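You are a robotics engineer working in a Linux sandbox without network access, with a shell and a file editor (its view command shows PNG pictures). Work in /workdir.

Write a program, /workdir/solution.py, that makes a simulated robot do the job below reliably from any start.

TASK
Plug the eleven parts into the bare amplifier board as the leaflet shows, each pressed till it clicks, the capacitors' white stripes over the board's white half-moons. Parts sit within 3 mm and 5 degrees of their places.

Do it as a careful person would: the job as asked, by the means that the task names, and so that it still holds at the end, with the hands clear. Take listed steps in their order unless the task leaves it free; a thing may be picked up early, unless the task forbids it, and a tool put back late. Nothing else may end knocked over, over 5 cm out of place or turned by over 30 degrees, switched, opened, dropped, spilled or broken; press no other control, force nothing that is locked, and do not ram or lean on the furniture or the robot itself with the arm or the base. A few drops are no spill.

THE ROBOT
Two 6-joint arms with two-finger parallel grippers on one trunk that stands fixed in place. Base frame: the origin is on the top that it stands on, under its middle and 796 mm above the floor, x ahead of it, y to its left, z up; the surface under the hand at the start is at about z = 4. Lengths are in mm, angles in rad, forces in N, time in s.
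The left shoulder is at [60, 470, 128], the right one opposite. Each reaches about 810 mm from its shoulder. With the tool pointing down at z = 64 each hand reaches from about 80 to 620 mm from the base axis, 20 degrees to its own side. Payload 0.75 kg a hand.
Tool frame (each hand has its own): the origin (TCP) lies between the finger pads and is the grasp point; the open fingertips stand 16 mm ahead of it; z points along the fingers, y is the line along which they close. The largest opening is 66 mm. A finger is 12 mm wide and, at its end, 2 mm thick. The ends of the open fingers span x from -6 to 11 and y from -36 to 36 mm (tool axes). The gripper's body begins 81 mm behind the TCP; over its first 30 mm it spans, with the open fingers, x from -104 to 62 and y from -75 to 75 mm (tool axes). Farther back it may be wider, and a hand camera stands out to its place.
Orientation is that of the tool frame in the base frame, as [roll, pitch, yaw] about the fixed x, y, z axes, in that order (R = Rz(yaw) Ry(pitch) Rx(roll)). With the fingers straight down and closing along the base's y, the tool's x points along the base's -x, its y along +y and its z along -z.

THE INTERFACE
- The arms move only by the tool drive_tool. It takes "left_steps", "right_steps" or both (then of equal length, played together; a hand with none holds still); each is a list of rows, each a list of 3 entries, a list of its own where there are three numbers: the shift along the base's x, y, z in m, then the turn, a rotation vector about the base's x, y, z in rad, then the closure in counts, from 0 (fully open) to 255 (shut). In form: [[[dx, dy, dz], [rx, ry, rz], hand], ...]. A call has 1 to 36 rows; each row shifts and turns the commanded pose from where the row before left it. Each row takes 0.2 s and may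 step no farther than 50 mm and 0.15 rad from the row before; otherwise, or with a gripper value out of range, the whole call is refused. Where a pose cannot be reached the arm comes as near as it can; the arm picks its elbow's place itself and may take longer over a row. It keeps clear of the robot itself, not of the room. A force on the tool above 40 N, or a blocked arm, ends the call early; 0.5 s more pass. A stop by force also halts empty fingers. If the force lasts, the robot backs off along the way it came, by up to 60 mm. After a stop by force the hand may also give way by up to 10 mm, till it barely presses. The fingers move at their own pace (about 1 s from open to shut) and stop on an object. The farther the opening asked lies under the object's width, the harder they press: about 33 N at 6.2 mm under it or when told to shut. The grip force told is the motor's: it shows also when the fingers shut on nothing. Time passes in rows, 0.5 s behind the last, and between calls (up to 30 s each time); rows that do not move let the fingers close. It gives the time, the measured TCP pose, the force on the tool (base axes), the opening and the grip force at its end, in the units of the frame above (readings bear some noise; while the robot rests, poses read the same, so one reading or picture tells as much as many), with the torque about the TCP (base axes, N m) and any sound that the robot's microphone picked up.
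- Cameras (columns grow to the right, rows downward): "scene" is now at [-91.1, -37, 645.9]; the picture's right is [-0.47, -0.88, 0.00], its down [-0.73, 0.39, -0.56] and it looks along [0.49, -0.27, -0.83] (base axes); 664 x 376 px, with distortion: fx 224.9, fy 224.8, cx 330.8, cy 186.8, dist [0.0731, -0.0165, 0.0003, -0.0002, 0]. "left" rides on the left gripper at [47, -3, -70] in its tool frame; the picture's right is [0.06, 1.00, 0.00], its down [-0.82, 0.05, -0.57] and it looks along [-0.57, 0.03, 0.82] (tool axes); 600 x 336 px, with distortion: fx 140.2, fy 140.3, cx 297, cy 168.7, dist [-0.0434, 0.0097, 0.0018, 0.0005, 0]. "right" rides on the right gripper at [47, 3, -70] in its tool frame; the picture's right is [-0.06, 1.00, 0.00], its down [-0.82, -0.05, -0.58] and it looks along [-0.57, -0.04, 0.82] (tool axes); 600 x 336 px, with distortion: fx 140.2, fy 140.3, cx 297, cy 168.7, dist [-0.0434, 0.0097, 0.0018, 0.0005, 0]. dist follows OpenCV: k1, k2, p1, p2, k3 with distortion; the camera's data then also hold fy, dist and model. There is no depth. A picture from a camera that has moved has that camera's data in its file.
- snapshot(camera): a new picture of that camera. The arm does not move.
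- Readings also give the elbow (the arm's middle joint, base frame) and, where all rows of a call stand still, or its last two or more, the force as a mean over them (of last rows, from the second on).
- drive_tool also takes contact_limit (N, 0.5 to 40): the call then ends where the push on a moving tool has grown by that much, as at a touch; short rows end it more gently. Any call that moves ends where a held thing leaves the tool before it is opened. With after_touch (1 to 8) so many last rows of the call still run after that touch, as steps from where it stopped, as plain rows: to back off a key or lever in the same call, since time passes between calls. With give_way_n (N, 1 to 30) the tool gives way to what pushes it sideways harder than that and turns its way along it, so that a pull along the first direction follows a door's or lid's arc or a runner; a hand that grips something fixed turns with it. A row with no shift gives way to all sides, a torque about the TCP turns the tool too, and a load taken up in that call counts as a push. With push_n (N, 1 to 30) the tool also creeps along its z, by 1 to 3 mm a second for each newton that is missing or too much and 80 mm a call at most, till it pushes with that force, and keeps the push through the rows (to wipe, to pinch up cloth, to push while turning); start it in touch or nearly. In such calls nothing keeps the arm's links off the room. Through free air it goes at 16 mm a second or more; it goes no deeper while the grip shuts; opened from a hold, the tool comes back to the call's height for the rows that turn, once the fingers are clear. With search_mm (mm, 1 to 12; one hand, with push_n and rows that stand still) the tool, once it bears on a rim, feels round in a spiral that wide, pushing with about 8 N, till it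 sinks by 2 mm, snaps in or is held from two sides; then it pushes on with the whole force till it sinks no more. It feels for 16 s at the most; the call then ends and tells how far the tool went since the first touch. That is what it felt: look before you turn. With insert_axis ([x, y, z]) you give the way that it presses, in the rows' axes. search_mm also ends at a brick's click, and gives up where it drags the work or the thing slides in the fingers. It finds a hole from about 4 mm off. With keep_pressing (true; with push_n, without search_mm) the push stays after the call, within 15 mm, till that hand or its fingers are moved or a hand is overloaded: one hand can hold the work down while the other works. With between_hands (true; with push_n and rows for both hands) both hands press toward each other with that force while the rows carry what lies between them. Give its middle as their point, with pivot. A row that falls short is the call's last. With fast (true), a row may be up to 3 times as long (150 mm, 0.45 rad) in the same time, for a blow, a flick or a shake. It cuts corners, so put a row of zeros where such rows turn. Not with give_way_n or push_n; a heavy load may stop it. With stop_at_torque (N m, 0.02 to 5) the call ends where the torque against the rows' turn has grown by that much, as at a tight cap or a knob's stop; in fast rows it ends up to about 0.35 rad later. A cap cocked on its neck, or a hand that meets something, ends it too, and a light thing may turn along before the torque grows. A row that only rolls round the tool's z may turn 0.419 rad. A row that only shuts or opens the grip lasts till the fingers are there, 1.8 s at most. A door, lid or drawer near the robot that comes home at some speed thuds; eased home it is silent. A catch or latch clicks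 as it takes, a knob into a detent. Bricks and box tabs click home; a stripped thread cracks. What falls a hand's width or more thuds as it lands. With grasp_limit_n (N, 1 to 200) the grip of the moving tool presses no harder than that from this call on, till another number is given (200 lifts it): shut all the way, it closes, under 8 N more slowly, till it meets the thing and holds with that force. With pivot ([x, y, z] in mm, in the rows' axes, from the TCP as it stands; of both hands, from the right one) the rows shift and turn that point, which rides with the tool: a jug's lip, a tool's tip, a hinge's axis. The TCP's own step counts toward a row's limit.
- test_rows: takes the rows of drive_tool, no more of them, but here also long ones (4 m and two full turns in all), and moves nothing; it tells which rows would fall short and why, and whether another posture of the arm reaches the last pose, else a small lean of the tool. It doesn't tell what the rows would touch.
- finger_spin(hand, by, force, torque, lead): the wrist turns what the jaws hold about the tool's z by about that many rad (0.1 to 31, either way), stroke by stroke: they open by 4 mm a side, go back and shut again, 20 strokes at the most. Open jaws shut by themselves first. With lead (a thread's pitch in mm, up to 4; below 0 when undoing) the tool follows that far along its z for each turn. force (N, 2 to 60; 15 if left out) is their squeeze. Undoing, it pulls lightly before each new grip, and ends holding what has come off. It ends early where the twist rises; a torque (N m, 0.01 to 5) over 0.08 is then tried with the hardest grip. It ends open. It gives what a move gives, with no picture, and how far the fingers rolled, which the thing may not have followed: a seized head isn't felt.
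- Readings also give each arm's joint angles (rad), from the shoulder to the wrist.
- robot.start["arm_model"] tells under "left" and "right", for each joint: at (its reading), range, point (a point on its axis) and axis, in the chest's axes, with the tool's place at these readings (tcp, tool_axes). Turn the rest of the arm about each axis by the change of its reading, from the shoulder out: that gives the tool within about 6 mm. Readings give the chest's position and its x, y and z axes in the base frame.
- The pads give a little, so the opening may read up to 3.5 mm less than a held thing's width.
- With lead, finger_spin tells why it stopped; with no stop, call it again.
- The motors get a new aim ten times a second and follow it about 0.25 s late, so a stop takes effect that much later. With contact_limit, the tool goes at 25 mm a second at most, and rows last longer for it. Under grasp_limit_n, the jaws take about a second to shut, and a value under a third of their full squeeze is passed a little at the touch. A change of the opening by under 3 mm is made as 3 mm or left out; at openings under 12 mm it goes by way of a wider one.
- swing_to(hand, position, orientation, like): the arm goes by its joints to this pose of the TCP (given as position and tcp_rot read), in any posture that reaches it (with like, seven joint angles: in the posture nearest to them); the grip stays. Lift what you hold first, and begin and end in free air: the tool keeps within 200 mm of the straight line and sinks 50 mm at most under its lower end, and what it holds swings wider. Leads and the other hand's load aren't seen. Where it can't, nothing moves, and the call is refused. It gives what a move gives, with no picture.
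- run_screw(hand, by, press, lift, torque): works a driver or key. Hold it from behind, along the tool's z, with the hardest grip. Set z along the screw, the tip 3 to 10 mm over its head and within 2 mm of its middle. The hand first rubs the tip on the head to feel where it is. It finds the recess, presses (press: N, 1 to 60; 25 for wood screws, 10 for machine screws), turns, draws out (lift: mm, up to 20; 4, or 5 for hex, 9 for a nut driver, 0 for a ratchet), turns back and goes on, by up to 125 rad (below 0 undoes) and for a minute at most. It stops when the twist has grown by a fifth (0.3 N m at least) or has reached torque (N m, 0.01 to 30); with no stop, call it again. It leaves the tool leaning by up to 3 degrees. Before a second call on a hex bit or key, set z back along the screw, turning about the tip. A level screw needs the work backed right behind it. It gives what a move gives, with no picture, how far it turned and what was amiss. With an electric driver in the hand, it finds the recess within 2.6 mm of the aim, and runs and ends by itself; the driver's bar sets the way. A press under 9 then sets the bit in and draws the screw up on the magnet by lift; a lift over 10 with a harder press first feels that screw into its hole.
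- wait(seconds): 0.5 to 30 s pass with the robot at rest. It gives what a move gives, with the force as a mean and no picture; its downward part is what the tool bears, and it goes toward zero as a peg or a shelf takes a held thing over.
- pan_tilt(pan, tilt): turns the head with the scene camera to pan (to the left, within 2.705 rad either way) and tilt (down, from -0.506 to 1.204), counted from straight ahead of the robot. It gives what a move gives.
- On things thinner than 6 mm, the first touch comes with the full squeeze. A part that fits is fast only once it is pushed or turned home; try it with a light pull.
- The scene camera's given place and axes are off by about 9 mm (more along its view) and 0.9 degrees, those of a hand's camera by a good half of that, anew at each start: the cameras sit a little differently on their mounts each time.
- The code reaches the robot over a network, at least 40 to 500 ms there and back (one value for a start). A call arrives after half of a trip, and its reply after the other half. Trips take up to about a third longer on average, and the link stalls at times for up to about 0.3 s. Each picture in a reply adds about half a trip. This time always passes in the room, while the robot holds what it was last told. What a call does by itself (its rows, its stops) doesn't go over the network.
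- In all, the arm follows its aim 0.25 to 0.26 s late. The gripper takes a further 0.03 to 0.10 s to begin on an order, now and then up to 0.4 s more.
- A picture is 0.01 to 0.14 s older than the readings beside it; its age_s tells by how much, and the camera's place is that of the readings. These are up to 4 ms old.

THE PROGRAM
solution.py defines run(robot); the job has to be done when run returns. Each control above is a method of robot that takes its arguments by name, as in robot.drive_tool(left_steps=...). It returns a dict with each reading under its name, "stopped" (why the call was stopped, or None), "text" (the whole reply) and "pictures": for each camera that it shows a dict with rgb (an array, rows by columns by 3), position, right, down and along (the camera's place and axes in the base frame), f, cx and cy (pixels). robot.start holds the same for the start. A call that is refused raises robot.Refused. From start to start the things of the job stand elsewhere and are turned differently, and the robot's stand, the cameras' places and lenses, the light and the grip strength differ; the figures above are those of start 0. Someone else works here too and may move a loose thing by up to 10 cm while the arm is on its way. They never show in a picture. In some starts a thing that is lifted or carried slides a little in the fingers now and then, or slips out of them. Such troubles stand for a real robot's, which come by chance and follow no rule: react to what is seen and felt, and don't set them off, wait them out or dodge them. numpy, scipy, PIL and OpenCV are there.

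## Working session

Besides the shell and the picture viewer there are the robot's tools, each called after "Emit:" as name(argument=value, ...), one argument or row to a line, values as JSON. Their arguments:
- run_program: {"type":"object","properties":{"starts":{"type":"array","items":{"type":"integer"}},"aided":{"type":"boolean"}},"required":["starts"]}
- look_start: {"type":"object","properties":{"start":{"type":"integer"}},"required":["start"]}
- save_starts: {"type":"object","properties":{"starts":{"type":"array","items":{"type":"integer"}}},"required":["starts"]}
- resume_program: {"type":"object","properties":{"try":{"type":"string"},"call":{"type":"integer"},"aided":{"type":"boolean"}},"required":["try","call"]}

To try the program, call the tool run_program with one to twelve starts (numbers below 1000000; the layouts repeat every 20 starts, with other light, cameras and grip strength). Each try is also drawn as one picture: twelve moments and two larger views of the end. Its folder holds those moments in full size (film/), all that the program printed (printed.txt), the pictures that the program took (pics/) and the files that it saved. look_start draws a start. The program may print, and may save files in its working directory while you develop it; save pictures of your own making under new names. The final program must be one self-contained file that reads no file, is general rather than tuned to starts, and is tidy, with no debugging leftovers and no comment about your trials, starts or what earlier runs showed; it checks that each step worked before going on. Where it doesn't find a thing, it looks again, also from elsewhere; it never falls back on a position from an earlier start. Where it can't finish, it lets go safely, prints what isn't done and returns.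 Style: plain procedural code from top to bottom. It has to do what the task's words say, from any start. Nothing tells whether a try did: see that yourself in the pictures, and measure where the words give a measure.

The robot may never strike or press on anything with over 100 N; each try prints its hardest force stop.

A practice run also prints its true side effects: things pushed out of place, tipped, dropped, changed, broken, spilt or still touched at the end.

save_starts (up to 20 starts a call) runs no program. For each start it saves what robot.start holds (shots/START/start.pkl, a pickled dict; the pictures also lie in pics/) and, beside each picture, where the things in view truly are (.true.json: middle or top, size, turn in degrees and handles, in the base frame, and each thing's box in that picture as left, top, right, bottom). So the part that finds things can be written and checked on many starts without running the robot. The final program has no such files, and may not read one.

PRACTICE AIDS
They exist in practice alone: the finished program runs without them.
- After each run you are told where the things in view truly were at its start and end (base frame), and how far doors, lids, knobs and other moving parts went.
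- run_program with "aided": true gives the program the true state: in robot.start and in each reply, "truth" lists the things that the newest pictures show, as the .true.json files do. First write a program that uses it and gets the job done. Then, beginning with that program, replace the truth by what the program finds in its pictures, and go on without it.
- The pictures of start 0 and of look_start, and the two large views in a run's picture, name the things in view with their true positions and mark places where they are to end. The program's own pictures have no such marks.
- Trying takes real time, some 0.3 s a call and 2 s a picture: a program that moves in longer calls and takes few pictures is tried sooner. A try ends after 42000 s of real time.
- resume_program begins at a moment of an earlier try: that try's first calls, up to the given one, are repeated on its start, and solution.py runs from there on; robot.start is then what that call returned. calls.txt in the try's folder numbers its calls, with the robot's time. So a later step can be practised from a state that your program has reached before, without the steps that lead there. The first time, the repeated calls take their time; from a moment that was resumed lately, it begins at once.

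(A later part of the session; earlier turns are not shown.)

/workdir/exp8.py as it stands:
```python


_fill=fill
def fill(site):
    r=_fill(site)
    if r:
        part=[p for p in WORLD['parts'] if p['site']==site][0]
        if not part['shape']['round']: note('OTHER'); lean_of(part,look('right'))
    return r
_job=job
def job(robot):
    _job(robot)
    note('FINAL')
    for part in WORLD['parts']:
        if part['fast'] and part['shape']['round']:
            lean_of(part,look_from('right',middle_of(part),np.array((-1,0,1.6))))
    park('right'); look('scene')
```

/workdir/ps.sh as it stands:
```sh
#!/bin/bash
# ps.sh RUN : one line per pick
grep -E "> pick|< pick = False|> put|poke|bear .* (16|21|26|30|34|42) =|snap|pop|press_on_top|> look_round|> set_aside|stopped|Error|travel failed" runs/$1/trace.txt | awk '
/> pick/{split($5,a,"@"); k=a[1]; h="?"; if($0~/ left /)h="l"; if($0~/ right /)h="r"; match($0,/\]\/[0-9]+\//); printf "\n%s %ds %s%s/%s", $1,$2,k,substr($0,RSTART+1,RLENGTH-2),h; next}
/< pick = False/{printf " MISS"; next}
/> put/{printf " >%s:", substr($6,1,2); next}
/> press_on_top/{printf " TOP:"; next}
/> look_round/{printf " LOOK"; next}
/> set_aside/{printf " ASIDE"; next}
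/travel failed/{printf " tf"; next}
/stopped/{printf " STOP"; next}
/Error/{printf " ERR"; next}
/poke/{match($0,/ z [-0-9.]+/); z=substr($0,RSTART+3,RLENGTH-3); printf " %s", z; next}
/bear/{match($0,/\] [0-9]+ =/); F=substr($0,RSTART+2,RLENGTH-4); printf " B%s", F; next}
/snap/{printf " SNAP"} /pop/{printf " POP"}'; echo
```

Emit:
run_program(
  starts=[160,163,164,167,170,173,174,175,176,178,179,192],
  aided=true,
)

```text
start 160: the program ran to its end; ended at 1242 s after 590 calls; force stops 0; side effects: none; picture: runs/019_start160/film.png
truly, at the start (base frame, mm): bare amplifier board in its holder middle [357.0, -105.0, 16.0], turned -90.0 degrees; yellow transformer middle [387.0, 145.0, 25.0], turned -90.0 degrees; tall black striped capacitor middle [387.0, -255.0, 29.0], turned 90.0 degrees; tall black striped capacitor middle [387.0, 45.0, 29.0], turned -90.0 degrees; upright cooling block middle [387.0, -355.0, 27.0], turned -90.0 degrees; copper choke coil middle [387.0, -305.0, 23.0], turned -90.0 degrees; red film capacitor middle [262.0, 68.0, 13.0], turned -25.0 degrees; short blue striped capacitor middle [427.0, 49.0, 11.0], turned 116.0 degrees; orange speaker relay middle [276.0, 145.0, 9.0], turned 88.0 degrees; orange speaker relay middle [327.0, -279.0, 22.0], turned -90.0 degrees; green terminal block middle [327.0, 45.0, 21.0], turned -90.0 degrees; green terminal block middle [327.0, -331.0, 21.0], turned -90.0 degrees; pink slotted parts stand middle [357.0, 95.0, 10.0], turned -90.0 degrees; amplifier leaflet middle [513.0, -37.0, 147.0], turned -90.0 degrees; white slotted parts stand middle [357.0, -305.0, 10.0], turned -90.0 degrees; cream power strip middle [409.0, 253.0, 17.0], turned -147.0 degrees
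truly, at the end (base frame, mm): bare amplifier board in its holder middle [356.0, -105.0, 16.0], turned -90.0 degrees; yellow transformer middle [392.0, -47.0, 34.0], turned -90.0 degrees; tall black striped capacitor middle [393.0, -134.0, 38.0], turned -90.0 degrees; tall black striped capacitor middle [392.0, -95.0, 38.0], turned -90.0 degrees; upright cooling block middle [393.0, -171.0, 36.0], turned 90.0 degrees; copper choke coil middle [356.0, -47.0, 32.0], turned -90.0 degrees; red film capacitor middle [356.0, -95.0, 32.0], turned -90.0 degrees; short blue striped capacitor middle [357.0, -151.0, 33.0], turned -90.0 degrees; orange speaker relay middle [320.0, -84.0, 31.0], turned 90.0 degrees; orange speaker relay middle [320.0, -44.0, 31.0], turned -90.0 degrees; green terminal block middle [321.0, -169.0, 30.0], turned 89.0 degrees; green terminal block middle [321.0, -125.0, 30.0], turned -90.0 degrees; black test lead middle [238.0, -358.0, 3.0]; blue test lead middle [265.0, -363.0, 3.0]; soldering iron cord middle [273.0, 403.0, 9.0]; blue rag middle [329.0, 380.0, 15.0], its own corners [[360.0, 442.0, 1.0], [445.0, 324.0, 21.0], [342.0, 355.0, 38.0], [226.0, 486.0, 4.0]], 27% lying open
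truly, parts that move: multimeter range dial turns from -120 (shut) to 80 (open) degrees: 0 at the start, 0 to 0 on the way, 0 at the end; multimeter needle turns from -3 (shut) to 96 (open) degrees: -0 at the start, -0 to -0 on the way, -0 at the end; desoldering pump plunger slides from 0 (shut) to 85 (open) mm: -0 at the start, -0 to -0 on the way, -0 at the end
fast 11 1241

start 163: the program ran to its end; ended at 1114 s after 520 calls; force stops 0; side effects: none; picture: runs/019_start163/film.png
truly, at the start (base frame, mm): bare amplifier board in its holder middle [357.0, -205.0, 16.0], turned -90.0 degrees; yellow transformer middle [387.0, 45.0, 25.0], turned -90.0 degrees; tall black striped capacitor middle [380.0, -350.0, 29.0], turned 89.0 degrees; tall black striped capacitor middle [387.0, -55.0, 29.0], turned -90.0 degrees; upright cooling block middle [379.0, -450.0, 27.0], turned -91.0 degrees; copper choke coil middle [379.0, -400.0, 23.0], turned -91.0 degrees; red film capacitor middle [269.0, 32.0, 13.0], turned -99.0 degrees; short blue striped capacitor middle [239.0, -8.0, 7.0], turned 82.0 degrees; orange speaker relay middle [327.0, 45.0, 22.0], turned -90.0 degrees; orange speaker relay middle [320.0, -373.0, 22.0], turned -91.0 degrees; green terminal block middle [327.0, -55.0, 21.0], turned -90.0 degrees; green terminal block middle [319.0, -425.0, 21.0], turned -91.0 degrees; teal soldering iron middle [419.0, 400.0, 19.0], turned 0.0 degrees; multimeter range dial middle [363.0, -553.0, 42.0], turned to 0.0 degrees (shut -120.0, open 80.0); white slotted parts stand middle [349.0, -400.0, 10.0], turned -91.0 degrees; solder spool middle [471.0, -395.0, 26.0], turned -65.0 degrees
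truly, at the end (base frame, mm): bare amplifier board in its holder middle [357.0, -205.0, 16.0], turned -90.0 degrees; yellow transformer middle [393.0, -147.0, 34.0], turned -89.0 degrees; tall black striped capacitor middle [393.0, -196.0, 38.0], turned -90.0 degrees; tall black striped capacitor middle [393.0, -234.0, 38.0], turned -90.0 degrees; upright cooling block middle [393.0, -271.0, 36.0], turned 90.0 degrees; copper choke coil middle [357.0, -147.0, 32.0], turned -87.0 degrees; red film capacitor middle [357.0, -196.0, 32.0], turned 90.0 degrees; short blue striped capacitor middle [357.0, -252.0, 34.0], turned -90.0 degrees; orange speaker relay middle [321.0, -184.0, 31.0], turned 90.0 degrees; orange speaker relay middle [321.0, -144.0, 31.0], turned -90.0 degrees; green terminal block middle [321.0, -269.0, 30.0], turned -90.0 degrees; green terminal block middle [321.0, -225.0, 30.0], turned -91.0 degrees; soldering iron cord middle [273.0, 303.0, 9.0]; black test lead middle [238.0, -458.0, 3.0]; blue rag middle [329.0, 280.0, 15.0], its own corners [[360.0, 342.0, 1.0], [445.0, 224.0, 21.0], [342.0, 255.0, 38.0], [226.0, 386.0, 4.0]], 27% lying open; blue test lead middle [265.0, -463.0, 3.0]
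truly, parts that move: multimeter range dial turns from -120 (shut) to 80 (open) degrees: 0 at the start, 0 to 0 on the way, 0 at the end
fast 11 1113

start 164: the program ran to its end; ended at 1449 s after 686 calls; force stops 0; side effects: none; picture: runs/019_start164/film.png
truly, at the start (base frame, mm): bare amplifier board in its holder middle [357.0, -105.0, 16.0], turned -90.0 degrees; yellow transformer middle [274.0, 27.0, 12.0], turned -105.0 degrees; tall black striped capacitor middle [389.0, -260.0, 29.0], turned 90.0 degrees; tall black striped capacitor middle [387.0, 45.0, 29.0], turned -90.0 degrees; upright cooling block middle [390.0, -360.0, 27.0], turned -90.0 degrees; copper choke coil middle [390.0, -310.0, 23.0], turned -90.0 degrees; red film capacitor middle [332.0, 5.0, 10.0], turned -103.0 degrees; short blue striped capacitor middle [385.0, 11.0, 10.0], turned -101.0 degrees; orange speaker relay middle [327.0, 145.0, 22.0], turned -90.0 degrees; orange speaker relay middle [329.0, -284.0, 22.0], turned -90.0 degrees; green terminal block middle [286.0, 71.0, 10.0], turned 95.0 degrees; green terminal block middle [330.0, -336.0, 21.0], turned -90.0 degrees; pink slotted parts stand middle [357.0, 95.0, 10.0], turned -90.0 degrees; amplifier leaflet middle [513.0, -37.0, 147.0], turned -90.0 degrees; red test probe middle [269.0, -64.0, 6.0], turned 87.0 degrees; black test probe middle [233.0, -49.0, 6.0], turned 91.0 degrees
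truly, at the end (base frame, mm): bare amplifier board in its holder middle [357.0, -105.0, 16.0], turned -90.0 degrees; yellow transformer middle [393.0, -47.0, 34.0], turned -90.0 degrees; tall black striped capacitor middle [393.0, -96.0, 38.0], turned -90.0 degrees; tall black striped capacitor middle [393.0, -133.0, 37.0], turned -90.0 degrees; upright cooling block middle [393.0, -171.0, 36.0], turned 90.0 degrees; copper choke coil middle [357.0, -47.0, 32.0], turned 98.0 degrees; red film capacitor middle [357.0, -96.0, 32.0], turned 90.0 degrees; short blue striped capacitor middle [357.0, -152.0, 33.0], turned -90.0 degrees; orange speaker relay middle [321.0, -83.0, 31.0], turned -90.0 degrees; orange speaker relay middle [321.0, -44.0, 31.0], turned -90.0 degrees; green terminal block middle [321.0, -169.0, 30.0], turned 90.0 degrees; green terminal block middle [321.0, -125.0, 30.0], turned -91.0 degrees; black test lead middle [238.0, -358.0, 3.0]; blue test lead middle [265.0, -363.0, 3.0]; soldering iron cord middle [273.0, 403.0, 9.0]; blue rag middle [329.0, 380.0, 15.0], its own corners [[360.0, 442.0, 1.0], [445.0, 324.0, 21.0], [342.0, 355.0, 38.0], [226.0, 486.0, 4.0]], 27% lying open
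truly, parts that move: multimeter range dial turns from -120 (shut) to 80 (open) degrees: 0 at the start, 0 to 0 on the way, 0 at the end; desoldering pump plunger slides from 0 (shut) to 85 (open) mm: -0 at the start, -0 to -0 on the way, -0 at the end
fast 11 1449

start 167: the program ran to its end; ended at 1293 s after 603 calls; force stops 0; side effects: none; picture: runs/019_start167/film.png
truly, at the start (base frame, mm): bare amplifier board in its holder middle [357.0, -155.0, 16.0], turned -90.0 degrees; yellow transformer middle [387.0, 95.0, 25.0], turned -90.0 degrees; tall black striped capacitor middle [380.0, -298.0, 29.0], turned 96.0 degrees; tall black striped capacitor middle [387.0, -5.0, 29.0], turned -90.0 degrees; upright cooling block middle [390.0, -397.0, 27.0], turned -84.0 degrees; copper choke coil middle [385.0, -347.0, 23.0], turned -84.0 degrees; red film capacitor middle [427.0, -13.0, 12.0], turned -90.0 degrees; short blue striped capacitor middle [243.0, 29.0, 7.0], turned 108.0 degrees; orange speaker relay middle [327.0, 64.0, 22.0], turned -83.0 degrees; orange speaker relay middle [323.0, -327.0, 22.0], turned -84.0 degrees; green terminal block middle [327.0, -5.0, 21.0], turned -90.0 degrees; green terminal block middle [328.0, -379.0, 21.0], turned -84.0 degrees; pink slotted parts stand middle [357.0, 45.0, 10.0], turned -90.0 degrees; black test probe middle [233.0, -99.0, 6.0], turned 91.0 degrees; red test probe middle [269.0, -114.0, 6.0], turned 87.0 degrees; amplifier leaflet middle [513.0, -87.0, 147.0], turned -90.0 degrees
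truly, at the end (base frame, mm): bare amplifier board in its holder middle [357.0, -155.0, 16.0], turned -90.0 degrees; yellow transformer middle [393.0, -97.0, 34.0], turned 90.0 degrees; tall black striped capacitor middle [393.0, -184.0, 38.0], turned -90.0 degrees; tall black striped capacitor middle [393.0, -146.0, 38.0], turned -90.0 degrees; upright cooling block middle [393.0, -221.0, 36.0], turned 90.0 degrees; copper choke coil middle [357.0, -97.0, 32.0], turned -90.0 degrees; red film capacitor middle [357.0, -145.0, 32.0], turned -90.0 degrees; short blue striped capacitor middle [357.0, -202.0, 33.0], turned -90.0 degrees; orange speaker relay middle [321.0, -133.0, 31.0], turned -90.0 degrees; orange speaker relay middle [321.0, -94.0, 31.0], turned -90.0 degrees; green terminal block middle [321.0, -219.0, 30.0], turned -90.0 degrees; green terminal block middle [321.0, -175.0, 30.0], turned -90.0 degrees; soldering iron cord middle [273.0, 353.0, 9.0]; black test lead middle [238.0, -408.0, 3.0]; blue test lead middle [265.0, -413.0, 3.0]; blue rag middle [329.0, 330.0, 15.0], its own corners [[360.0, 392.0, 1.0], [445.0, 274.0, 21.0], [342.0, 305.0, 38.0], [226.0, 436.0, 4.0]], 27% lying open
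truly, parts that move: multimeter range dial turns from -120 (shut) to 80 (open) degrees: 0 at the start, 0 to 0 on the way, 0 at the end; multimeter needle turns from -3 (shut) to 96 (open) degrees: -0 at the start, -0 to -0 on the way, -0 at the end; desoldering pump plunger slides from 0 (shut) to 85 (open) mm: -0 at the start, -0 to -0 on the way, -0 at the end
fast 11 1292

start 170: the program ran to its end; ended at 2131 s after 975 calls; force stops 0; side effects: none; picture: runs/019_start170/film.png
truly, at the start (base frame, mm): bare amplifier board in its holder middle [357.0, -105.0, 16.0], turned -90.0 degrees; yellow transformer middle [387.0, 145.0, 25.0], turned -90.0 degrees; tall black striped capacitor middle [387.0, -255.0, 29.0], turned 90.0 degrees; tall black striped capacitor middle [387.0, 45.0, 29.0], turned -90.0 degrees; upright cooling block middle [387.0, -355.0, 27.0], turned -90.0 degrees; copper choke coil middle [387.0, -305.0, 23.0], turned -90.0 degrees; red film capacitor middle [281.0, 89.0, 9.0], turned -113.0 degrees; short blue striped capacitor middle [420.0, 12.0, 11.0], turned -3.0 degrees; orange speaker relay middle [327.0, 145.0, 22.0], turned -90.0 degrees; orange speaker relay middle [327.0, -279.0, 22.0], turned -90.0 degrees; green terminal block middle [327.0, 45.0, 21.0], turned -90.0 degrees; green terminal block middle [327.0, -331.0, 21.0], turned -90.0 degrees; pink slotted parts stand middle [357.0, 95.0, 10.0], turned -90.0 degrees; solder spool middle [471.0, -295.0, 26.0], turned -65.0 degrees; amplifier leaflet middle [513.0, -37.0, 147.0], turned -90.0 degrees; white slotted parts stand middle [357.0, -305.0, 10.0], turned -90.0 degrees
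truly, at the end (base frame, mm): bare amplifier board in its holder middle [359.0, -111.0, 16.0], turned -91.0 degrees; yellow transformer middle [396.0, -54.0, 34.0], turned -91.0 degrees; tall black striped capacitor middle [395.0, -102.0, 38.0], turned -91.0 degrees; tall black striped capacitor middle [395.0, -140.0, 38.0], turned -91.0 degrees; upright cooling block middle [394.0, -178.0, 36.0], turned -91.0 degrees; copper choke coil middle [360.0, -53.0, 32.0], turned 87.0 degrees; red film capacitor middle [359.0, -102.0, 32.0], turned 89.0 degrees; short blue striped capacitor middle [358.0, -158.0, 33.0], turned -91.0 degrees; orange speaker relay middle [324.0, -88.0, 31.0], turned -91.0 degrees; orange speaker relay middle [324.0, -49.0, 31.0], turned -91.0 degrees; green terminal block middle [322.0, -174.0, 30.0], turned 89.0 degrees; green terminal block middle [323.0, -130.0, 30.0], turned -91.0 degrees; black test lead middle [238.0, -358.0, 3.0]; blue test lead middle [265.0, -363.0, 3.0]; soldering iron cord middle [273.0, 403.0, 9.0]; blue rag middle [329.0, 380.0, 15.0], its own corners [[360.0, 442.0, 1.0], [445.0, 324.0, 21.0], [342.0, 355.0, 38.0], [226.0, 486.0, 4.0]], 27% lying open
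truly, parts that move: multimeter range dial turns from -120 (shut) to 80 (open) degrees: 0 at the start, 0 to 0 on the way, -0 at the end; multimeter needle turns from -3 (shut) to 96 (open) degrees: -0 at the start, -0 to -0 on the way, -0 at the end
fast 11 2130

start 173: the program ran to its end; ended at 1143 s after 556 calls; force stops 0; side effects: none; picture: runs/019_start173/film.png
truly, at the start (base frame, mm): bare amplifier board in its holder middle [357.0, -155.0, 16.0], turned -90.0 degrees; yellow transformer middle [387.0, 95.0, 25.0], turned -90.0 degrees; tall black striped capacitor middle [387.0, -305.0, 29.0], turned 90.0 degrees; tall black striped capacitor middle [387.0, -5.0, 29.0], turned -90.0 degrees; upright cooling block middle [387.0, -405.0, 27.0], turned -90.0 degrees; copper choke coil middle [387.0, -355.0, 23.0], turned -90.0 degrees; red film capacitor middle [268.0, 65.0, 6.0], turned 87.0 degrees; short blue striped capacitor middle [277.0, 17.0, 8.0], turned 128.0 degrees; orange speaker relay middle [327.0, 95.0, 22.0], turned -90.0 degrees; orange speaker relay middle [327.0, -329.0, 22.0], turned -90.0 degrees; green terminal block middle [327.0, -5.0, 21.0], turned -90.0 degrees; green terminal block middle [327.0, -381.0, 21.0], turned -90.0 degrees; pink slotted parts stand middle [357.0, 45.0, 10.0], turned -90.0 degrees; black test probe middle [233.0, -99.0, 6.0], turned 91.0 degrees; red test probe middle [269.0, -114.0, 6.0], turned 87.0 degrees; amplifier leaflet middle [513.0, -87.0, 147.0], turned -90.0 degrees
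truly, at the end (base frame, mm): bare amplifier board in its holder middle [357.0, -155.0, 16.0], turned -90.0 degrees; yellow transformer middle [393.0, -97.0, 34.0], turned -90.0 degrees; tall black striped capacitor middle [393.0, -146.0, 38.0], turned -90.0 degrees; tall black striped capacitor middle [393.0, -184.0, 38.0], turned -90.0 degrees; upright cooling block middle [393.0, -221.0, 36.0], turned 90.0 degrees; copper choke coil middle [357.0, -97.0, 32.0], turned -91.0 degrees; red film capacitor middle [357.0, -146.0, 32.0], turned 90.0 degrees; short blue striped capacitor middle [357.0, -202.0, 33.0], turned -90.0 degrees; orange speaker relay middle [321.0, -134.0, 31.0], turned -90.0 degrees; orange speaker relay middle [321.0, -94.0, 31.0], turned -90.0 degrees; green terminal block middle [320.0, -219.0, 30.0], turned -90.0 degrees; green terminal block middle [321.0, -175.0, 30.0], turned -90.0 degrees; soldering iron cord middle [273.0, 353.0, 9.0]; black test lead middle [238.0, -408.0, 3.0]; blue test lead middle [265.0, -413.0, 3.0]; blue rag middle [329.0, 330.0, 15.0], its own corners [[360.0, 392.0, 1.0], [444.0, 274.0, 21.0], [342.0, 305.0, 38.0], [225.0, 436.0, 4.0]], 27% lying open
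truly, parts that move: multimeter range dial turns from -120 (shut) to 80 (open) degrees: 0 at the start, 0 to 0 on the way, 0 at the end; desoldering pump plunger slides from 0 (shut) to 85 (open) mm: -0 at the start, -0 to -0 on the way, -0 at the end
fast 11 1142

start 174: the program ran to its end; ended at 1157 s after 575 calls; force stops 1, the hardest at 50 N; side effects: none; picture: runs/019_start174/film.png
truly, at the start (base frame, mm): bare amplifier board in its holder middle [357.0, -105.0, 16.0], turned -90.0 degrees; yellow transformer middle [387.0, 145.0, 25.0], turned -90.0 degrees; tall black striped capacitor middle [387.0, -255.0, 29.0], turned 90.0 degrees; tall black striped capacitor middle [387.0, 45.0, 29.0], turned -90.0 degrees; upright cooling block middle [387.0, -355.0, 27.0], turned -90.0 degrees; copper choke coil middle [387.0, -305.0, 23.0], turned -90.0 degrees; red film capacitor middle [327.0, 95.0, 23.0], turned -90.0 degrees; short blue striped capacitor middle [390.0, 12.0, 11.0], turned 3.0 degrees; orange speaker relay middle [327.0, 145.0, 22.0], turned -90.0 degrees; orange speaker relay middle [327.0, -279.0, 22.0], turned -90.0 degrees; green terminal block middle [327.0, 45.0, 21.0], turned -90.0 degrees; green terminal block middle [327.0, -331.0, 21.0], turned -90.0 degrees; pink slotted parts stand middle [357.0, 95.0, 10.0], turned -90.0 degrees; amplifier leaflet middle [513.0, -37.0, 147.0], turned -90.0 degrees; red test probe middle [269.0, -64.0, 6.0], turned 87.0 degrees; black test probe middle [233.0, -49.0, 6.0], turned 91.0 degrees
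truly, at the end (base frame, mm): bare amplifier board in its holder middle [357.0, -105.0, 16.0], turned -90.0 degrees; yellow transformer middle [393.0, -47.0, 34.0], turned -90.0 degrees; tall black striped capacitor middle [393.0, -96.0, 38.0], turned -90.0 degrees; tall black striped capacitor middle [393.0, -134.0, 38.0], turned -90.0 degrees; upright cooling block middle [393.0, -171.0, 36.0], turned 90.0 degrees; copper choke coil middle [357.0, -47.0, 32.0], turned -89.0 degrees; red film capacitor middle [357.0, -96.0, 32.0], turned -90.0 degrees; short blue striped capacitor middle [357.0, -152.0, 33.0], turned -90.0 degrees; orange speaker relay middle [321.0, -83.0, 31.0], turned -90.0 degrees; orange speaker relay middle [321.0, -44.0, 31.0], turned -90.0 degrees; green terminal block middle [321.0, -169.0, 30.0], turned 90.0 degrees; green terminal block middle [321.0, -125.0, 30.0], turned -90.0 degrees; black test lead middle [238.0, -358.0, 3.0]; blue test lead middle [265.0, -363.0, 3.0]; soldering iron cord middle [273.0, 403.0, 9.0]; blue rag middle [329.0, 380.0, 15.0], its own corners [[360.0, 442.0, 1.0], [445.0, 324.0, 21.0], [342.0, 355.0, 38.0], [226.0, 486.0, 4.0]], 27% lying open
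truly, parts that move: multimeter range dial turns from -120 (shut) to 80 (open) degrees: 0 at the start, 0 to 0 on the way, 0 at the end
fast 11 1156

start 175: the program ran to its end; ended at 1351 s after 659 calls; force stops 0; side effects: none; picture: runs/019_start175/film.png
truly, at the start (base frame, mm): bare amplifier board in its holder middle [357.0, -105.0, 16.0], turned -90.0 degrees; yellow transformer middle [387.0, 145.0, 25.0], turned -90.0 degrees; tall black striped capacitor middle [381.0, -254.0, 29.0], turned 92.0 degrees; tall black striped capacitor middle [414.0, 10.0, 13.0], turned -110.0 degrees; upright cooling block middle [385.0, -354.0, 27.0], turned -88.0 degrees; copper choke coil middle [383.0, -304.0, 23.0], turned -88.0 degrees; red film capacitor middle [327.0, 95.0, 23.0], turned -90.0 degrees; short blue striped capacitor middle [387.0, 95.0, 24.0], turned 90.0 degrees; orange speaker relay middle [327.0, 145.0, 22.0], turned -90.0 degrees; orange speaker relay middle [322.0, -280.0, 22.0], turned -88.0 degrees; green terminal block middle [272.0, 23.0, 11.0], turned -90.0 degrees; green terminal block middle [324.0, -332.0, 21.0], turned -88.0 degrees; pink slotted parts stand middle [357.0, 95.0, 10.0], turned -90.0 degrees; amplifier leaflet middle [513.0, -37.0, 147.0], turned -90.0 degrees; cream power strip middle [409.0, 253.0, 17.0], turned -147.0 degrees; red test probe middle [269.0, -64.0, 6.0], turned 87.0 degrees
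truly, at the end (base frame, mm): bare amplifier board in its holder middle [356.0, -118.0, 16.0], turned -89.0 degrees; yellow transformer middle [390.0, -60.0, 34.0], turned -88.0 degrees; tall black striped capacitor middle [391.0, -108.0, 38.0], turned -89.0 degrees; tall black striped capacitor middle [392.0, -146.0, 38.0], turned -89.0 degrees; upright cooling block middle [393.0, -184.0, 36.0], turned 91.0 degrees; copper choke coil middle [354.0, -60.0, 32.0], turned -89.0 degrees; red film capacitor middle [355.0, -108.0, 32.0], turned -89.0 degrees; short blue striped capacitor middle [357.0, -165.0, 33.0], turned -89.0 degrees; orange speaker relay middle [319.0, -97.0, 31.0], turned -89.0 degrees; orange speaker relay middle [318.0, -58.0, 31.0], turned -89.0 degrees; green terminal block middle [321.0, -183.0, 30.0], turned 91.0 degrees; green terminal block middle [320.0, -139.0, 30.0], turned -89.0 degrees; black test lead middle [238.0, -358.0, 3.0]; blue test lead middle [265.0, -363.0, 3.0]; soldering iron cord middle [273.0, 404.0, 10.0]; blue rag middle [329.0, 380.0, 15.0], its own corners [[360.0, 442.0, 1.0], [445.0, 324.0, 21.0], [342.0, 355.0, 38.0], [226.0, 486.0, 4.0]], 27% lying open
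truly, parts that move: multimeter range dial turns from -120 (shut) to 80 (open) degrees: 0 at the start, 0 to 0 on the way, 0 at the end; multimeter needle turns from -3 (shut) to 96 (open) degrees: -0 at the start, -0 to -0 on the way, -0 at the end
fast 11 1350

start 176: the program ran to its end; ended at 1047 s after 506 calls; force stops 1, the hardest at 41 N; side effects: none; picture: runs/019_start176/film.png
truly, at the start (base frame, mm): bare amplifier board in its holder middle [357.0, -105.0, 16.0], turned -90.0 degrees; yellow transformer middle [387.0, 145.0, 25.0], turned -90.0 degrees; tall black striped capacitor middle [387.0, -255.0, 29.0], turned 90.0 degrees; tall black striped capacitor middle [387.0, 45.0, 29.0], turned -90.0 degrees; upright cooling block middle [387.0, -355.0, 27.0], turned -90.0 degrees; copper choke coil middle [387.0, -305.0, 23.0], turned -90.0 degrees; red film capacitor middle [271.0, 39.0, 13.0], turned -102.0 degrees; short blue striped capacitor middle [355.0, 12.0, 11.0], turned 4.0 degrees; orange speaker relay middle [327.0, 145.0, 22.0], turned -90.0 degrees; orange speaker relay middle [327.0, -279.0, 22.0], turned -90.0 degrees; green terminal block middle [327.0, 45.0, 21.0], turned -90.0 degrees; green terminal block middle [327.0, -331.0, 21.0], turned -90.0 degrees; pink slotted parts stand middle [357.0, 95.0, 10.0], turned -90.0 degrees; red test probe middle [269.0, -64.0, 6.0], turned 87.0 degrees; black test probe middle [233.0, -49.0, 6.0], turned 91.0 degrees; amplifier leaflet middle [513.0, -37.0, 147.0], turned -90.0 degrees
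truly, at the end (base frame, mm): bare amplifier board in its holder middle [357.0, -105.0, 16.0], turned -90.0 degrees; yellow transformer middle [393.0, -47.0, 34.0], turned -90.0 degrees; tall black striped capacitor middle [393.0, -133.0, 38.0], turned -90.0 degrees; tall black striped capacitor middle [393.0, -96.0, 38.0], turned -90.0 degrees; upright cooling block middle [393.0, -171.0, 36.0], turned 90.0 degrees; copper choke coil middle [357.0, -47.0, 32.0], turned 90.0 degrees; red film capacitor middle [357.0, -95.0, 32.0], turned 90.0 degrees; short blue striped capacitor middle [357.0, -151.0, 33.0], turned -90.0 degrees; orange speaker relay middle [321.0, -83.0, 31.0], turned -90.0 degrees; orange speaker relay middle [321.0, -44.0, 31.0], turned -90.0 degrees; green terminal block middle [321.0, -169.0, 30.0], turned 91.0 degrees; green terminal block middle [321.0, -125.0, 30.0], turned -90.0 degrees; black test lead middle [242.0, -359.0, 3.0]; blue test lead middle [265.0, -363.0, 3.0]; soldering iron cord middle [273.0, 403.0, 9.0]; blue rag middle [329.0, 380.0, 15.0], its own corners [[360.0, 442.0, 1.0], [445.0, 324.0, 21.0], [342.0, 355.0, 38.0], [226.0, 486.0, 4.0]], 27% lying open
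truly, parts that move: multimeter range dial turns from -120 (shut) to 80 (open) degrees: 0 at the start, 0 to 0 on the way, 0 at the end; desoldering pump plunger slides from 0 (shut) to 85 (open) mm: -0 at the start, -0 to -0 on the way, -0 at the end
fast 11 1046

start 178: the program ran to its end; ended at 1052 s after 522 calls; force stops 0; side effects: none; picture: runs/019_start178/film.png
truly, at the start (base frame, mm): bare amplifier board in its holder middle [361.0, -115.0, 16.0], turned -90.0 degrees; yellow transformer middle [387.0, 145.0, 25.0], turned -90.0 degrees; tall black striped capacitor middle [387.0, -255.0, 29.0], turned 90.0 degrees; tall black striped capacitor middle [239.0, 33.0, 9.0], turned 0.0 degrees; upright cooling block middle [387.0, -355.0, 27.0], turned -90.0 degrees; copper choke coil middle [387.0, -305.0, 23.0], turned -90.0 degrees; red film capacitor middle [327.0, 95.0, 23.0], turned -90.0 degrees; short blue striped capacitor middle [253.0, 102.0, 7.0], turned -16.0 degrees; orange speaker relay middle [327.0, 145.0, 22.0], turned -90.0 degrees; orange speaker relay middle [327.0, -279.0, 22.0], turned -90.0 degrees; green terminal block middle [327.0, 45.0, 21.0], turned -90.0 degrees; green terminal block middle [327.0, -331.0, 21.0], turned -90.0 degrees; pink slotted parts stand middle [357.0, 95.0, 10.0], turned -90.0 degrees; amplifier leaflet middle [513.0, -37.0, 147.0], turned -90.0 degrees; white slotted parts stand middle [357.0, -305.0, 10.0], turned -90.0 degrees; solder spool middle [471.0, -295.0, 26.0], turned -65.0 degrees
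truly, at the end (base frame, mm): bare amplifier board in its holder middle [361.0, -115.0, 16.0], turned -90.0 degrees; yellow transformer middle [397.0, -57.0, 34.0], turned 90.0 degrees; tall black striped capacitor middle [397.0, -106.0, 38.0], turned -90.0 degrees; tall black striped capacitor middle [397.0, -143.0, 38.0], turned -90.0 degrees; upright cooling block middle [397.0, -181.0, 36.0], turned 90.0 degrees; copper choke coil middle [361.0, -57.0, 32.0], turned 90.0 degrees; red film capacitor middle [361.0, -106.0, 32.0], turned -90.0 degrees; short blue striped capacitor middle [361.0, -162.0, 33.0], turned -90.0 degrees; orange speaker relay middle [325.0, -93.0, 31.0], turned -90.0 degrees; orange speaker relay middle [325.0, -54.0, 32.0], turned -90.0 degrees; green terminal block middle [325.0, -179.0, 30.0], turned -90.0 degrees; green terminal block middle [325.0, -135.0, 30.0], turned -90.0 degrees; black test lead middle [238.0, -358.0, 3.0]; blue test lead middle [265.0, -363.0, 3.0]; soldering iron cord middle [273.0, 403.0, 9.0]; blue rag middle [329.0, 380.0, 15.0], its own corners [[360.0, 442.0, 1.0], [444.0, 324.0, 21.0], [342.0, 355.0, 38.0], [225.0, 486.0, 4.0]], 27% lying open
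truly, parts that move: multimeter range dial turns from -120 (shut) to 80 (open) degrees: 0 at the start, 0 to 0 on the way, 0 at the end; desoldering pump plunger slides from 0 (shut) to 85 (open) mm: -0 at the start, -0 to -0 on the way, -0 at the end; multimeter needle turns from -3 (shut) to 96 (open) degrees: -0 at the start, -0 to -0 on the way, -0 at the end
fast 11 1051

start 179: the program ran to its end; ended at 1514 s after 702 calls; force stops 0; side effects: none; picture: runs/019_start179/film.png
truly, at the start (base frame, mm): bare amplifier board in its holder middle [357.0, -105.0, 16.0], turned -90.0 degrees; yellow transformer middle [387.0, 145.0, 25.0], turned -90.0 degrees; tall black striped capacitor middle [378.0, -248.0, 29.0], turned 90.0 degrees; tall black striped capacitor middle [387.0, 45.0, 29.0], turned -90.0 degrees; upright cooling block middle [378.0, -348.0, 27.0], turned -90.0 degrees; copper choke coil middle [378.0, -298.0, 23.0], turned -90.0 degrees; red film capacitor middle [327.0, 95.0, 23.0], turned -90.0 degrees; short blue striped capacitor middle [358.0, 5.0, 11.0], turned -10.0 degrees; orange speaker relay middle [327.0, 145.0, 22.0], turned -90.0 degrees; orange speaker relay middle [318.0, -272.0, 22.0], turned -90.0 degrees; green terminal block middle [281.0, 29.0, 6.0], turned -80.0 degrees; green terminal block middle [318.0, -324.0, 21.0], turned -90.0 degrees; pink slotted parts stand middle [357.0, 95.0, 10.0], turned -90.0 degrees; amplifier leaflet middle [513.0, -37.0, 147.0], turned -90.0 degrees; white slotted parts stand middle [348.0, -298.0, 10.0], turned -90.0 degrees; red test probe middle [269.0, -64.0, 6.0], turned 87.0 degrees
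truly, at the end (base frame, mm): bare amplifier board in its holder middle [356.0, -106.0, 16.0], turned -90.0 degrees; yellow transformer middle [392.0, -48.0, 34.0], turned 90.0 degrees; tall black striped capacitor middle [392.0, -96.0, 38.0], turned -90.0 degrees; tall black striped capacitor middle [392.0, -134.0, 38.0], turned -90.0 degrees; upright cooling block middle [392.0, -172.0, 36.0], turned 90.0 degrees; copper choke coil middle [356.0, -48.0, 32.0], turned -83.0 degrees; red film capacitor middle [356.0, -96.0, 32.0], turned -90.0 degrees; short blue striped capacitor middle [356.0, -152.0, 33.0], turned -90.0 degrees; orange speaker relay middle [320.0, -83.0, 31.0], turned -90.0 degrees; orange speaker relay middle [320.0, -44.0, 31.0], turned -90.0 degrees; green terminal block middle [320.0, -170.0, 30.0], turned 90.0 degrees; green terminal block middle [320.0, -126.0, 30.0], turned -90.0 degrees; black test lead middle [238.0, -358.0, 3.0]; blue test lead middle [265.0, -363.0, 3.0]; soldering iron cord middle [273.0, 403.0, 9.0]; blue rag middle [329.0, 380.0, 15.0], its own corners [[360.0, 442.0, 1.0], [445.0, 324.0, 21.0], [342.0, 355.0, 38.0], [226.0, 486.0, 4.0]], 27% lying open
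truly, parts that move: multimeter range dial turns from -120 (shut) to 80 (open) degrees: 0 at the start, 0 to 0 on the way, 0 at the end; multimeter needle turns from -3 (shut) to 96 (open) degrees: -0 at the start, -0 to -0 on the way, -0 at the end
fast 11 1513

start 192: the program ran to its end; ended at 1486 s after 755 calls; force stops 0; side effects: none; picture: runs/019_start192/film.png
truly, at the start (base frame, mm): bare amplifier board in its holder middle [357.0, -105.0, 16.0], turned -90.0 degrees; yellow transformer middle [386.0, 138.0, 25.0], turned -91.0 degrees; tall black striped capacitor middle [387.0, -255.0, 29.0], turned 90.0 degrees; tall black striped capacitor middle [383.0, 38.0, 29.0], turned -91.0 degrees; upright cooling block middle [387.0, -355.0, 27.0], turned -90.0 degrees; copper choke coil middle [387.0, -305.0, 23.0], turned -90.0 degrees; red film capacitor middle [324.0, 90.0, 23.0], turned -91.0 degrees; short blue striped capacitor middle [384.0, 88.0, 24.0], turned 89.0 degrees; orange speaker relay middle [326.0, 140.0, 22.0], turned -91.0 degrees; orange speaker relay middle [327.0, -279.0, 22.0], turned -90.0 degrees; green terminal block middle [323.0, 40.0, 21.0], turned -91.0 degrees; green terminal block middle [327.0, -331.0, 21.0], turned -90.0 degrees; amplifier leaflet middle [513.0, -37.0, 147.0], turned -90.0 degrees; pink slotted parts stand middle [354.0, 89.0, 10.0], turned -91.0 degrees; red test probe middle [269.0, -64.0, 6.0], turned 87.0 degrees; black test probe middle [233.0, -49.0, 6.0], turned 91.0 degrees
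truly, at the end (base frame, mm): bare amplifier board in its holder middle [357.0, -105.0, 16.0], turned -90.0 degrees; yellow transformer middle [400.0, 193.0, 12.0], turned 90.0 degrees; tall black striped capacitor middle [393.0, -134.0, 38.0], turned -90.0 degrees; tall black striped capacitor middle [393.0, -96.0, 38.0], turned -90.0 degrees; upright cooling block middle [393.0, -171.0, 36.0], turned 90.0 degrees; copper choke coil middle [357.0, -47.0, 32.0], turned 90.0 degrees; red film capacitor middle [357.0, -95.0, 32.0], turned -90.0 degrees; short blue striped capacitor middle [357.0, -152.0, 33.0], turned -90.0 degrees; orange speaker relay middle [321.0, -83.0, 31.0], turned -90.0 degrees; orange speaker relay middle [321.0, -43.0, 31.0], turned -90.0 degrees; green terminal block middle [321.0, -169.0, 30.0], turned 89.0 degrees; green terminal block middle [321.0, -125.0, 30.0], turned -90.0 degrees; black test lead middle [238.0, -358.0, 3.0]; soldering iron cord middle [273.0, 403.0, 9.0]; blue test lead middle [265.0, -363.0, 3.0]; blue rag middle [329.0, 380.0, 15.0], its own corners [[360.0, 442.0, 1.0], [445.0, 324.0, 21.0], [342.0, 355.0, 38.0], [226.0, 486.0, 4.0]], 27% lying open
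truly, parts that move: multimeter range dial turns from -120 (shut) to 80 (open) degrees: 0 at the start, 0 to 0 on the way, 0 at the end; multimeter needle turns from -3 (shut) to 96 (open) degrees: -0 at the start, -0 to -0 on the way, -0 at the end; desoldering pump plunger slides from 0 (shut) to 85 (open) mm: -0 at the start, -0 to -0 on the way, -0 at the end
Not done. Not plugged in: transformer
fast 10 1486
```

```bash
cd /workdir; for s in 160 163 164 167 170 173 174 175 176 178 179 192; do echo "== $s"; grep -E "lean_of|FINAL|> press_on_top" runs/019_start$s/trace.txt | sed -E 's/ +/ /g' | awk '/FINAL/{printf " |FINAL"; next} /press_on_top/{printf " TOP"; next} {k=$5; sub(/@.*/,"",k); match($0,/= [-0-9.a-zA-Z]+/); v=substr($0,RSTART+2,RLENGTH-2); match($0,/tilt [0-9.a-zA-Z]+/); t=substr($0,RSTART+5,RLENGTH-5); printf " %s:%s/%s", substr(k,1,3),substr(v,1,3),t}'; echo; done
```

```text
== 160
 ter:2.2/0 ter:1.5/0 rel:2.6/0 rel:1.6/1 fil:2.4/1 cho:1.0/0 blu:0.6/1 coo:0.9/0 tra:Non/0 TOP tal:1.3/0 tal:1.7/0 |FINAL cho:1.1/0 blu:0.5/0 tal:0.7/0 tal:0.5/0
== 163
 ter:1.7/0 ter:1.7/0 rel:0.7/0 rel:0.5/1 fil:2.9/0 TOP cho:0.3/0 blu:1.0/0 coo:1.2/0 tra:0.8/0 tal:1.1/0 tal:1.6/1 |FINAL cho:2.3/0 blu:5.3/0 tal:0.9/1 tal:0.7/0
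== 164
 ter:1.3/0 ter:0.7/0 rel:2.3/0 rel:1.0/0 fil:1.4/0 cho:1.5/0 blu:1.7/0 coo:0.8/0 tra:0.3/0 tal:1.9/0 TOP tal:0.9/0 |FINAL cho:1.2/0 blu:1.4/0 tal:0.3/0 tal:Non/0
== 167
 ter:1.7/0 ter:1.9/0 rel:0.3/0 rel:1.4/0 fil:1.6/1 cho:1.0/0 blu:3.1/3 TOP blu:1.5/0 coo:1.0/0 tra:0.4/0 tal:1.8/0 tal:1.9/1 |FINAL cho:1.5/0 blu:1.6/0 tal:0.9/0 tal:1.8/1
== 170
 ter:1.1/0 ter:1.3/0 rel:0.7/0 rel:0.6/1 fil:1.7/0 cho:1.4/0 blu:2.7/2 TOP blu:0.9/0 coo:0.4/0 tra:Non/0 tal:1.2/0 tal:1.5/0 |FINAL cho:1.3/0 blu:1.0/0 tal:1.3/0 tal:0.8/0
== 173
 ter:0.9/0 ter:2.6/0 rel:0.8/1 rel:1.5/1 fil:3.5/0 TOP cho:0.8/0 blu:1.1/0 coo:0.8/0 tra:0.6/0 tal:2.8/1 TOP tal:1.4/0 tal:1.5/0 |FINAL cho:1.7/0 blu:1.4/0 tal:0.8/0 tal:0.5/0
== 174
 ter:1.8/0 ter:0.7/0 rel:2.2/0 rel:1.4/0 fil:2.9/0 TOP cho:0.4/0 blu:5.7/5 TOP blu:2.2/1 coo:0.9/0 tra:Non/0 TOP tal:1.6/0 tal:1.7/1 |FINAL cho:1.4/0 blu:1.6/0 tal:0.9/1 tal:0.8/0
== 175
 ter:1.7/0 ter:1.0/0 rel:2.6/1 rel:Non/1 fil:1.7/0 cho:1.7/0 blu:2.0/1 coo:0.8/0 tra:Non/0 TOP tal:1.9/0 tal:1.2/0 |FINAL cho:2.2/0 blu:2.3/1 tal:0.7/0 tal:0.8/0
== 176
 ter:1.3/0 TOP ter:1.1/0 rel:1.9/1 rel:Non/0 fil:1.4/0 cho:1.5/0 blu:0.9/0 coo:1.1/0 tra:Non/0 tal:1.5/0 tal:0.8/0 |FINAL cho:1.7/0 blu:1.3/0 tal:0.6/0 tal:1.1/0
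== 178
 ter:0.8/0 ter:1.3/0 rel:1.5/1 rel:2.3/0 fil:1.6/0 TOP cho:0.9/0 blu:2.0/1 coo:0.9/0 tra:0.8/0 tal:1.5/0 tal:1.0/1 |FINAL cho:1.2/0 blu:1.7/1 tal:1.1/0 tal:1.0/1
== 179
 ter:1.1/0 ter:1.8/0 rel:0.9/1 rel:2.0/1 fil:1.7/0 TOP cho:0.1/0 blu:4.0/3 TOP blu:0.9/0 coo:0.9/0 tra:0.6/0 tal:1.7/0 tal:2.4/1 |FINAL cho:1.5/0 blu:1.1/0 tal:1.1/1 tal:0.9/0
== 192
 ter:1.6/0 ter:1.5/0 rel:0.6/0 rel:1.3/1 fil:0.9/0 TOP cho:0.0/0 blu:2.6/2 coo:0.9/0 tal:3.9/3 TOP tal:1.5/0 tal:2.9/1 TOP tal:1.5/0 |FINAL cho:1.3/0 blu:2.6/1 tal:1.1/0 tal:0.8/0
```

```bash
cd /workdir; ./ps.sh 019_start192 | cut -c1-200; ./ps.sh 019_start170 | cut -c1-200
```

```text
73 131s termi/0/r >bo: 5.7 6.0 1.1 SNAP B16
99 205s termi/0/r >bo: 6.4 1.2 B16 SNAP B21
123 248s relay/0/r >bo: 6.2 4.2 B16 B16 SNAP B21
149 290s relay/0/l >bo: 5.6 6.1 3.9 SNAP B16
177 344s film/0/r >bo: 5.2 5.2 SNAP
208 401s choke/0/r >bo: 6.1 1.3 B16 B21 B26 B26 TOP: B16 B21 SNAP B26
249 470s blue/0/l >sl: 6.4 -0.2
273 518s blue/0/r >bo: 5.4 6.0 5.6 5.8 5.9 5.8 7.0 5.4 >bo: 5.9 4.7 B16 SNAP B21
323 611s coole/0/r >bo: 6.3 2.6 B16 SNAP B21
347 653s trans/0/l >bo: STOP tf LOOK LOOK LOOK LOOK LOOK
551 1093s tall/0/r >bo: 5.5 4.6 B16 B21 SNAP B26 TOP: B16 B16 B21 B26
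594 1177s tall/0/r >bo: 5.2 4.4 B16 SNAP B21 TOP: B16 B21 B26 LOOK LOOK LOOK

73 136s termi/0/r >bo: 6.1 1.1 B16 SNAP B21
98 208s termi/0/r >bo: 4.8 1.1 SNAP B16
122 258s relay/0/r >bo: 6.0 4.8 B16 SNAP B21
151 303s relay/0/l >bo: 6.4 4.1 SNAP
186 375s film/101/l >ta:
215 448s film/89/r >sl: 6.7 0.3
239 502s film/0/r >bo: 6.4 4.1 SNAP B16
263 544s choke/0/r >bo: 6.6 5.9 5.1 5.6 5.8 5.7 5.8 4.9 >bo: 6.0 5.8 5.7 4.7 5.6 4.5 5.4 5.4 >bo: 5.6 5.8 4.3 5.7 5.7 5.7 4.8 5.6 >bo: 5.9 4.5 5.7 5.6 5.6 5.7 5.5 5.5 ASIDE
388 839s choke/93/r >gr:
417 916s choke/90/r >gr:
445 988s choke/91/r >gr:
473 1062s choke/90/r >gr:
501 1139s choke/90/r >sl: 6.0 6.0 6.0 6.2 6.0 5.9 6.0 6.0 >sl: 6.0 6.0 6.3 6.2 6.2 6.1 5.9 6.1 >sl: 6.0 5.9 5.9 6.0 6.0 6.1 5.9 5.9 >sl: 0.3 -1.3 ASIDE
606 1351s choke/91/r >gr:
633 1421s choke/90/r >sl: 6.5 0.4
656 1465s choke/0/r >bo: 6.4 1.2 SNAP B16 LOOK
740 1655s blue/87/l >gr:
763 1734s blue/91/r >sl: 4.3 2.3
789 1786s blue/1/r >bo: 7.3 5.8 5.4 B16 SNAP B21 TOP: B16 B21 B26
835 1864s coole/0/r >bo: 5.8 1.3 B16 SNAP B21
859 1904s trans/0/l >bo: 6.3 1.0 B16 SNAP B21
885 1954s tall/0/r >bo: 5.4 3.1 SNAP B16
909 2001s tall/0/r >bo: 4.6 5.5 5.2 5.4 5.4 4.9 5.0 5.4 >bo: 6.0 4.7 B16 SNAP B21
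```

```bash
cd /workdir; awk '$1>=347 && $1<=450' runs/019_start192/trace.txt | cut -c1-200 | head -70; sed -n '/^def search/,/^def find_leaflet/p;/^def survey/,/^def nearer_hand/p;/^def take_stock/,$p' src/50_find.py
```

```text
347  653.7  - lean_of coole@T[ 391.7 -167.2   24.8]/0/-179 view = 0.96 TR d[-0.5 -0.3  0. ] yaw -0 (90) tilt 0/0 g1.44 m1.62 n693
347  653.7  > fill 8
347  653.7   - plan trans@T[382.  142.3  15.8]/0/-1 8 = plan(1.82 left w24) 
347  653.7   > pick trans@T[382.  142.3  15.8]/0/-1 left T[-0.  -1.5 27.5]/165/-90 24.00
350  662.7    - set_opening left 40.00 = True op 40.6
352  667.6    - refit trans@T[382.3 142.8  15.8]/0/-1 [view] = True [ 0.3  0.5 -0. ] [ 0.  -0.1 -0.2]TR d[ 1.  -0.2 -0. ] yaw -1 (-92) tilt 0/0 g1.71 m0.68 n1381
354  669.4    - refit trans@T[382.4 143.1  15.8]/0/-1 [view] = True [0.1 0.3 0. ] [ 0.  -0.   0.2]TR d[ 0.9 -0.5 -0. ] yaw -1 (-92) tilt 0/0 g1.96 m0.48 n1662
355  673.8      lower miss [0.2 0.8 0.2] [0.0, -0.9, 0.9]
356  674.8    - set_opening left 0 = True op 22.9
357  676.4   < pick = True 
358  676.4   - measure_grip left view = None [-0.4  0.  -0.2] [ 0.  0. -0.] op 22.9  g2.24 m0.42 n1960 TR d[ 1.2  0.  -0.8] yaw -0 (-91) tilt 0/0
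358  676.4   > put left boardT[390.8 -43.2  24.8]/0/-179
359  678.9       !! left None stopped in row 4 (left hand): the held thing left the tool; the commanded pose is now the measured one 
359  678.9       travel failed left T[390.8 -43.8  80.2]/164/90
359  678.9   < put = False 
359  678.9   > look_round
363  688.0     - track_board view 110 = True [-0.1 -0.5 -0.3] [0. 0. 0.]
363  688.0    - locate_board right = view 
377  715.7     - track_board view 110 = True [ 0.3 -0.4  0.3] [0.  0.  0.2]
377  715.7    - locate_board left = view 
394  739.3     - refit tall @T[379.7  42.8  15.8]/0/2 [15] 0.60 = True [-0.9  0.6 -0. ] [-0.  -0.1 -0. ]TR d[ 0.8 -1.1  0.5] yaw -5 (-92) tilt 0/0 g2.56 m0.43 n1879
394  739.3     - refit tall @T[ 387.5 -251.3   15.8]/0/178 [15] 0.60 = True [ 0.6  0.6 -0.2] [-0. -0.  1.]TR d[-2.1 -1.1  0.5] yaw 2 (90) tilt 0/0 g2.13 m1.21 n1680
394  739.3    - take_stock [15] = None 
394  739.3   < look_round = None 
404  790.7   - inspect trans@T[406.2 196.5  14.6]/91/-21 = None trans@T[406.2 196.5  14.6]/91/-21 merit 0.85
404  790.7   - plan trans@T[406.2 196.5  14.6]/91/-21 8 = plan(inf left w30) 
404  790.7   > look_round
407  805.4     - track_board view 110 = True [-0.3  0.1 -0.4] [ 0.   0.  -0.2]
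407  805.4    - locate_board right = view 
421  830.2     - track_board view 110 = True [0.4 0.1 0.2] [0.  0.  0.2]
421  830.2    - locate_board left = view 
438  854.4     - refit trans@T[403.5 195.8  16.7]/93/-9 [15] 0.60 = True [-2.7 -0.7  2.1] [ 0.3 -1.1 -0.4]TR d[ 4.   0.2 -4.5] yaw 9 (90) tilt 90/93 g2.38 m0.54 n1086
438  854.4     - refit tall @T[380.2  43.1  15.8]/0/3 [15] 0.60 = True [ 0.5  0.2 -0. ] [-0.1  0.   0.8]TR d[ 0.4 -1.2  0.4] yaw -6 (-92) tilt 0/0 g2.68 m0.61 n1813
438  854.4     - refit tall @T[ 387.1 -251.7   15.8]/0/176 [15] 0.60 = True [-0.4 -0.4  0. ] [-0.  -0.  -1.9]TR d[-1.5 -0.4  0.4] yaw 4 (90) tilt 0/0 g2.36 m0.79 n868
438  854.4    - take_stock [15] = None 
438  854.4   < look_round = None 
438  854.4   - plan trans@T[403.5 195.8  16.7]/93/-9 8 = plan(inf left w30) 
438  854.4   > look_round
442  875.5     - track_board view 110 = True [-0.3 -0.1 -0.1] [ 0.   0.  -0.2]
442  875.5    - locate_board right = view 
def search(views):
    """Finds, in these pictures, the parts whose place is not known."""
    for part in WORLD['parts']:
        if part['pose'] is not None:
            continue
        form, others = part['shape'], fixtures() + resting_parts()
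        spots = coloured_spots(views, form)[:14 if form['key'] == 'black' else 4]
        spots = (blocked_spots(views) if form['key'] in ('black', 'metal') else []) + spots
        taken = [middle_of(other) for other in resting_parts()]
        best = 0.75, None
        for spot in spots:
            if any(np.hypot(*(spot - place)[:2]) < 11 for place in taken):
                continue
            rough = guesses(views, form, spot, others)
            if not rough or rough[0][1] < 0.1:
                continue
            fits = recognise(views, form, [placed for placed, _ in rough], others)
            middle = apply(fits[0][0], form['middle'])
            if all(np.hypot(*(middle - place)[:2]) > 11 for place in taken) and merit(form, *fits[0]) > best[0]:
                best = merit(form, *fits[0]), fits
                if best[0] > 1.12:
                    break
        if best[1] is not None:
            adopt(part, best[1])


# ---------------------------------------------------------------- what else is on the bench

LEAFLET_FOOT = 82.0
LEAFLET_LEAN = 20.0
TRUNK_FRONT = 45.0


def find_leaflet(views):
def survey(hand, twisted=0.0):
    """Takes pictures all over a hand's half of the bench, with the hand turned by so many degrees more."""
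    call_up(hand)
    views = []
    for x, y, yaw, pitch in SURVEY[hand]:
        goal = standpoint(hand, apply(WORLD['bench'], (x, y, STAND_TOP)), attitude(yaw + twisted, pitch), 150, 22)
        if goal is not None and travel(hand, goal):
            views.append(look(hand))
    return views


def nearer_hand(point):
def take_stock(views):
    """Finds the leaflet, the stands and the loose parts in pictures of the whole bench."""
    WORLD['leaflet'] = find_leaflet(views)
    WORLD['stands'] = []
    for colour, y in (('pink', 200), ('white', -200)):
        placed = find_stand(views, colour, WORLD['bench'] @ shift(0, y, STAND_TOP), 120)
        if placed is not None:
            WORLD['stands'].append({'shape': STANDS[colour], 'pose': placed})
    for part in resting_parts():
        if part['site'] is None and not refit(part, views, 0.6):
            part['pose'] = None
    search(views)
    WORLD['heights'] = bench_map(views)


def look_round():
    """Goes over the whole bench again, from other sides each time."""
    WORLD['heights'] = bench_map([])
    WORLD['rounds'] += 1
    views = []
    for hand in ('right', 'left'):
        views += filter(None, [locate_board(hand)])
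        views += survey(hand, (0, 25, -25)[WORLD['rounds'] % 3])
    if views:
        take_stock(views)
    WORLD['stale'] = False
```

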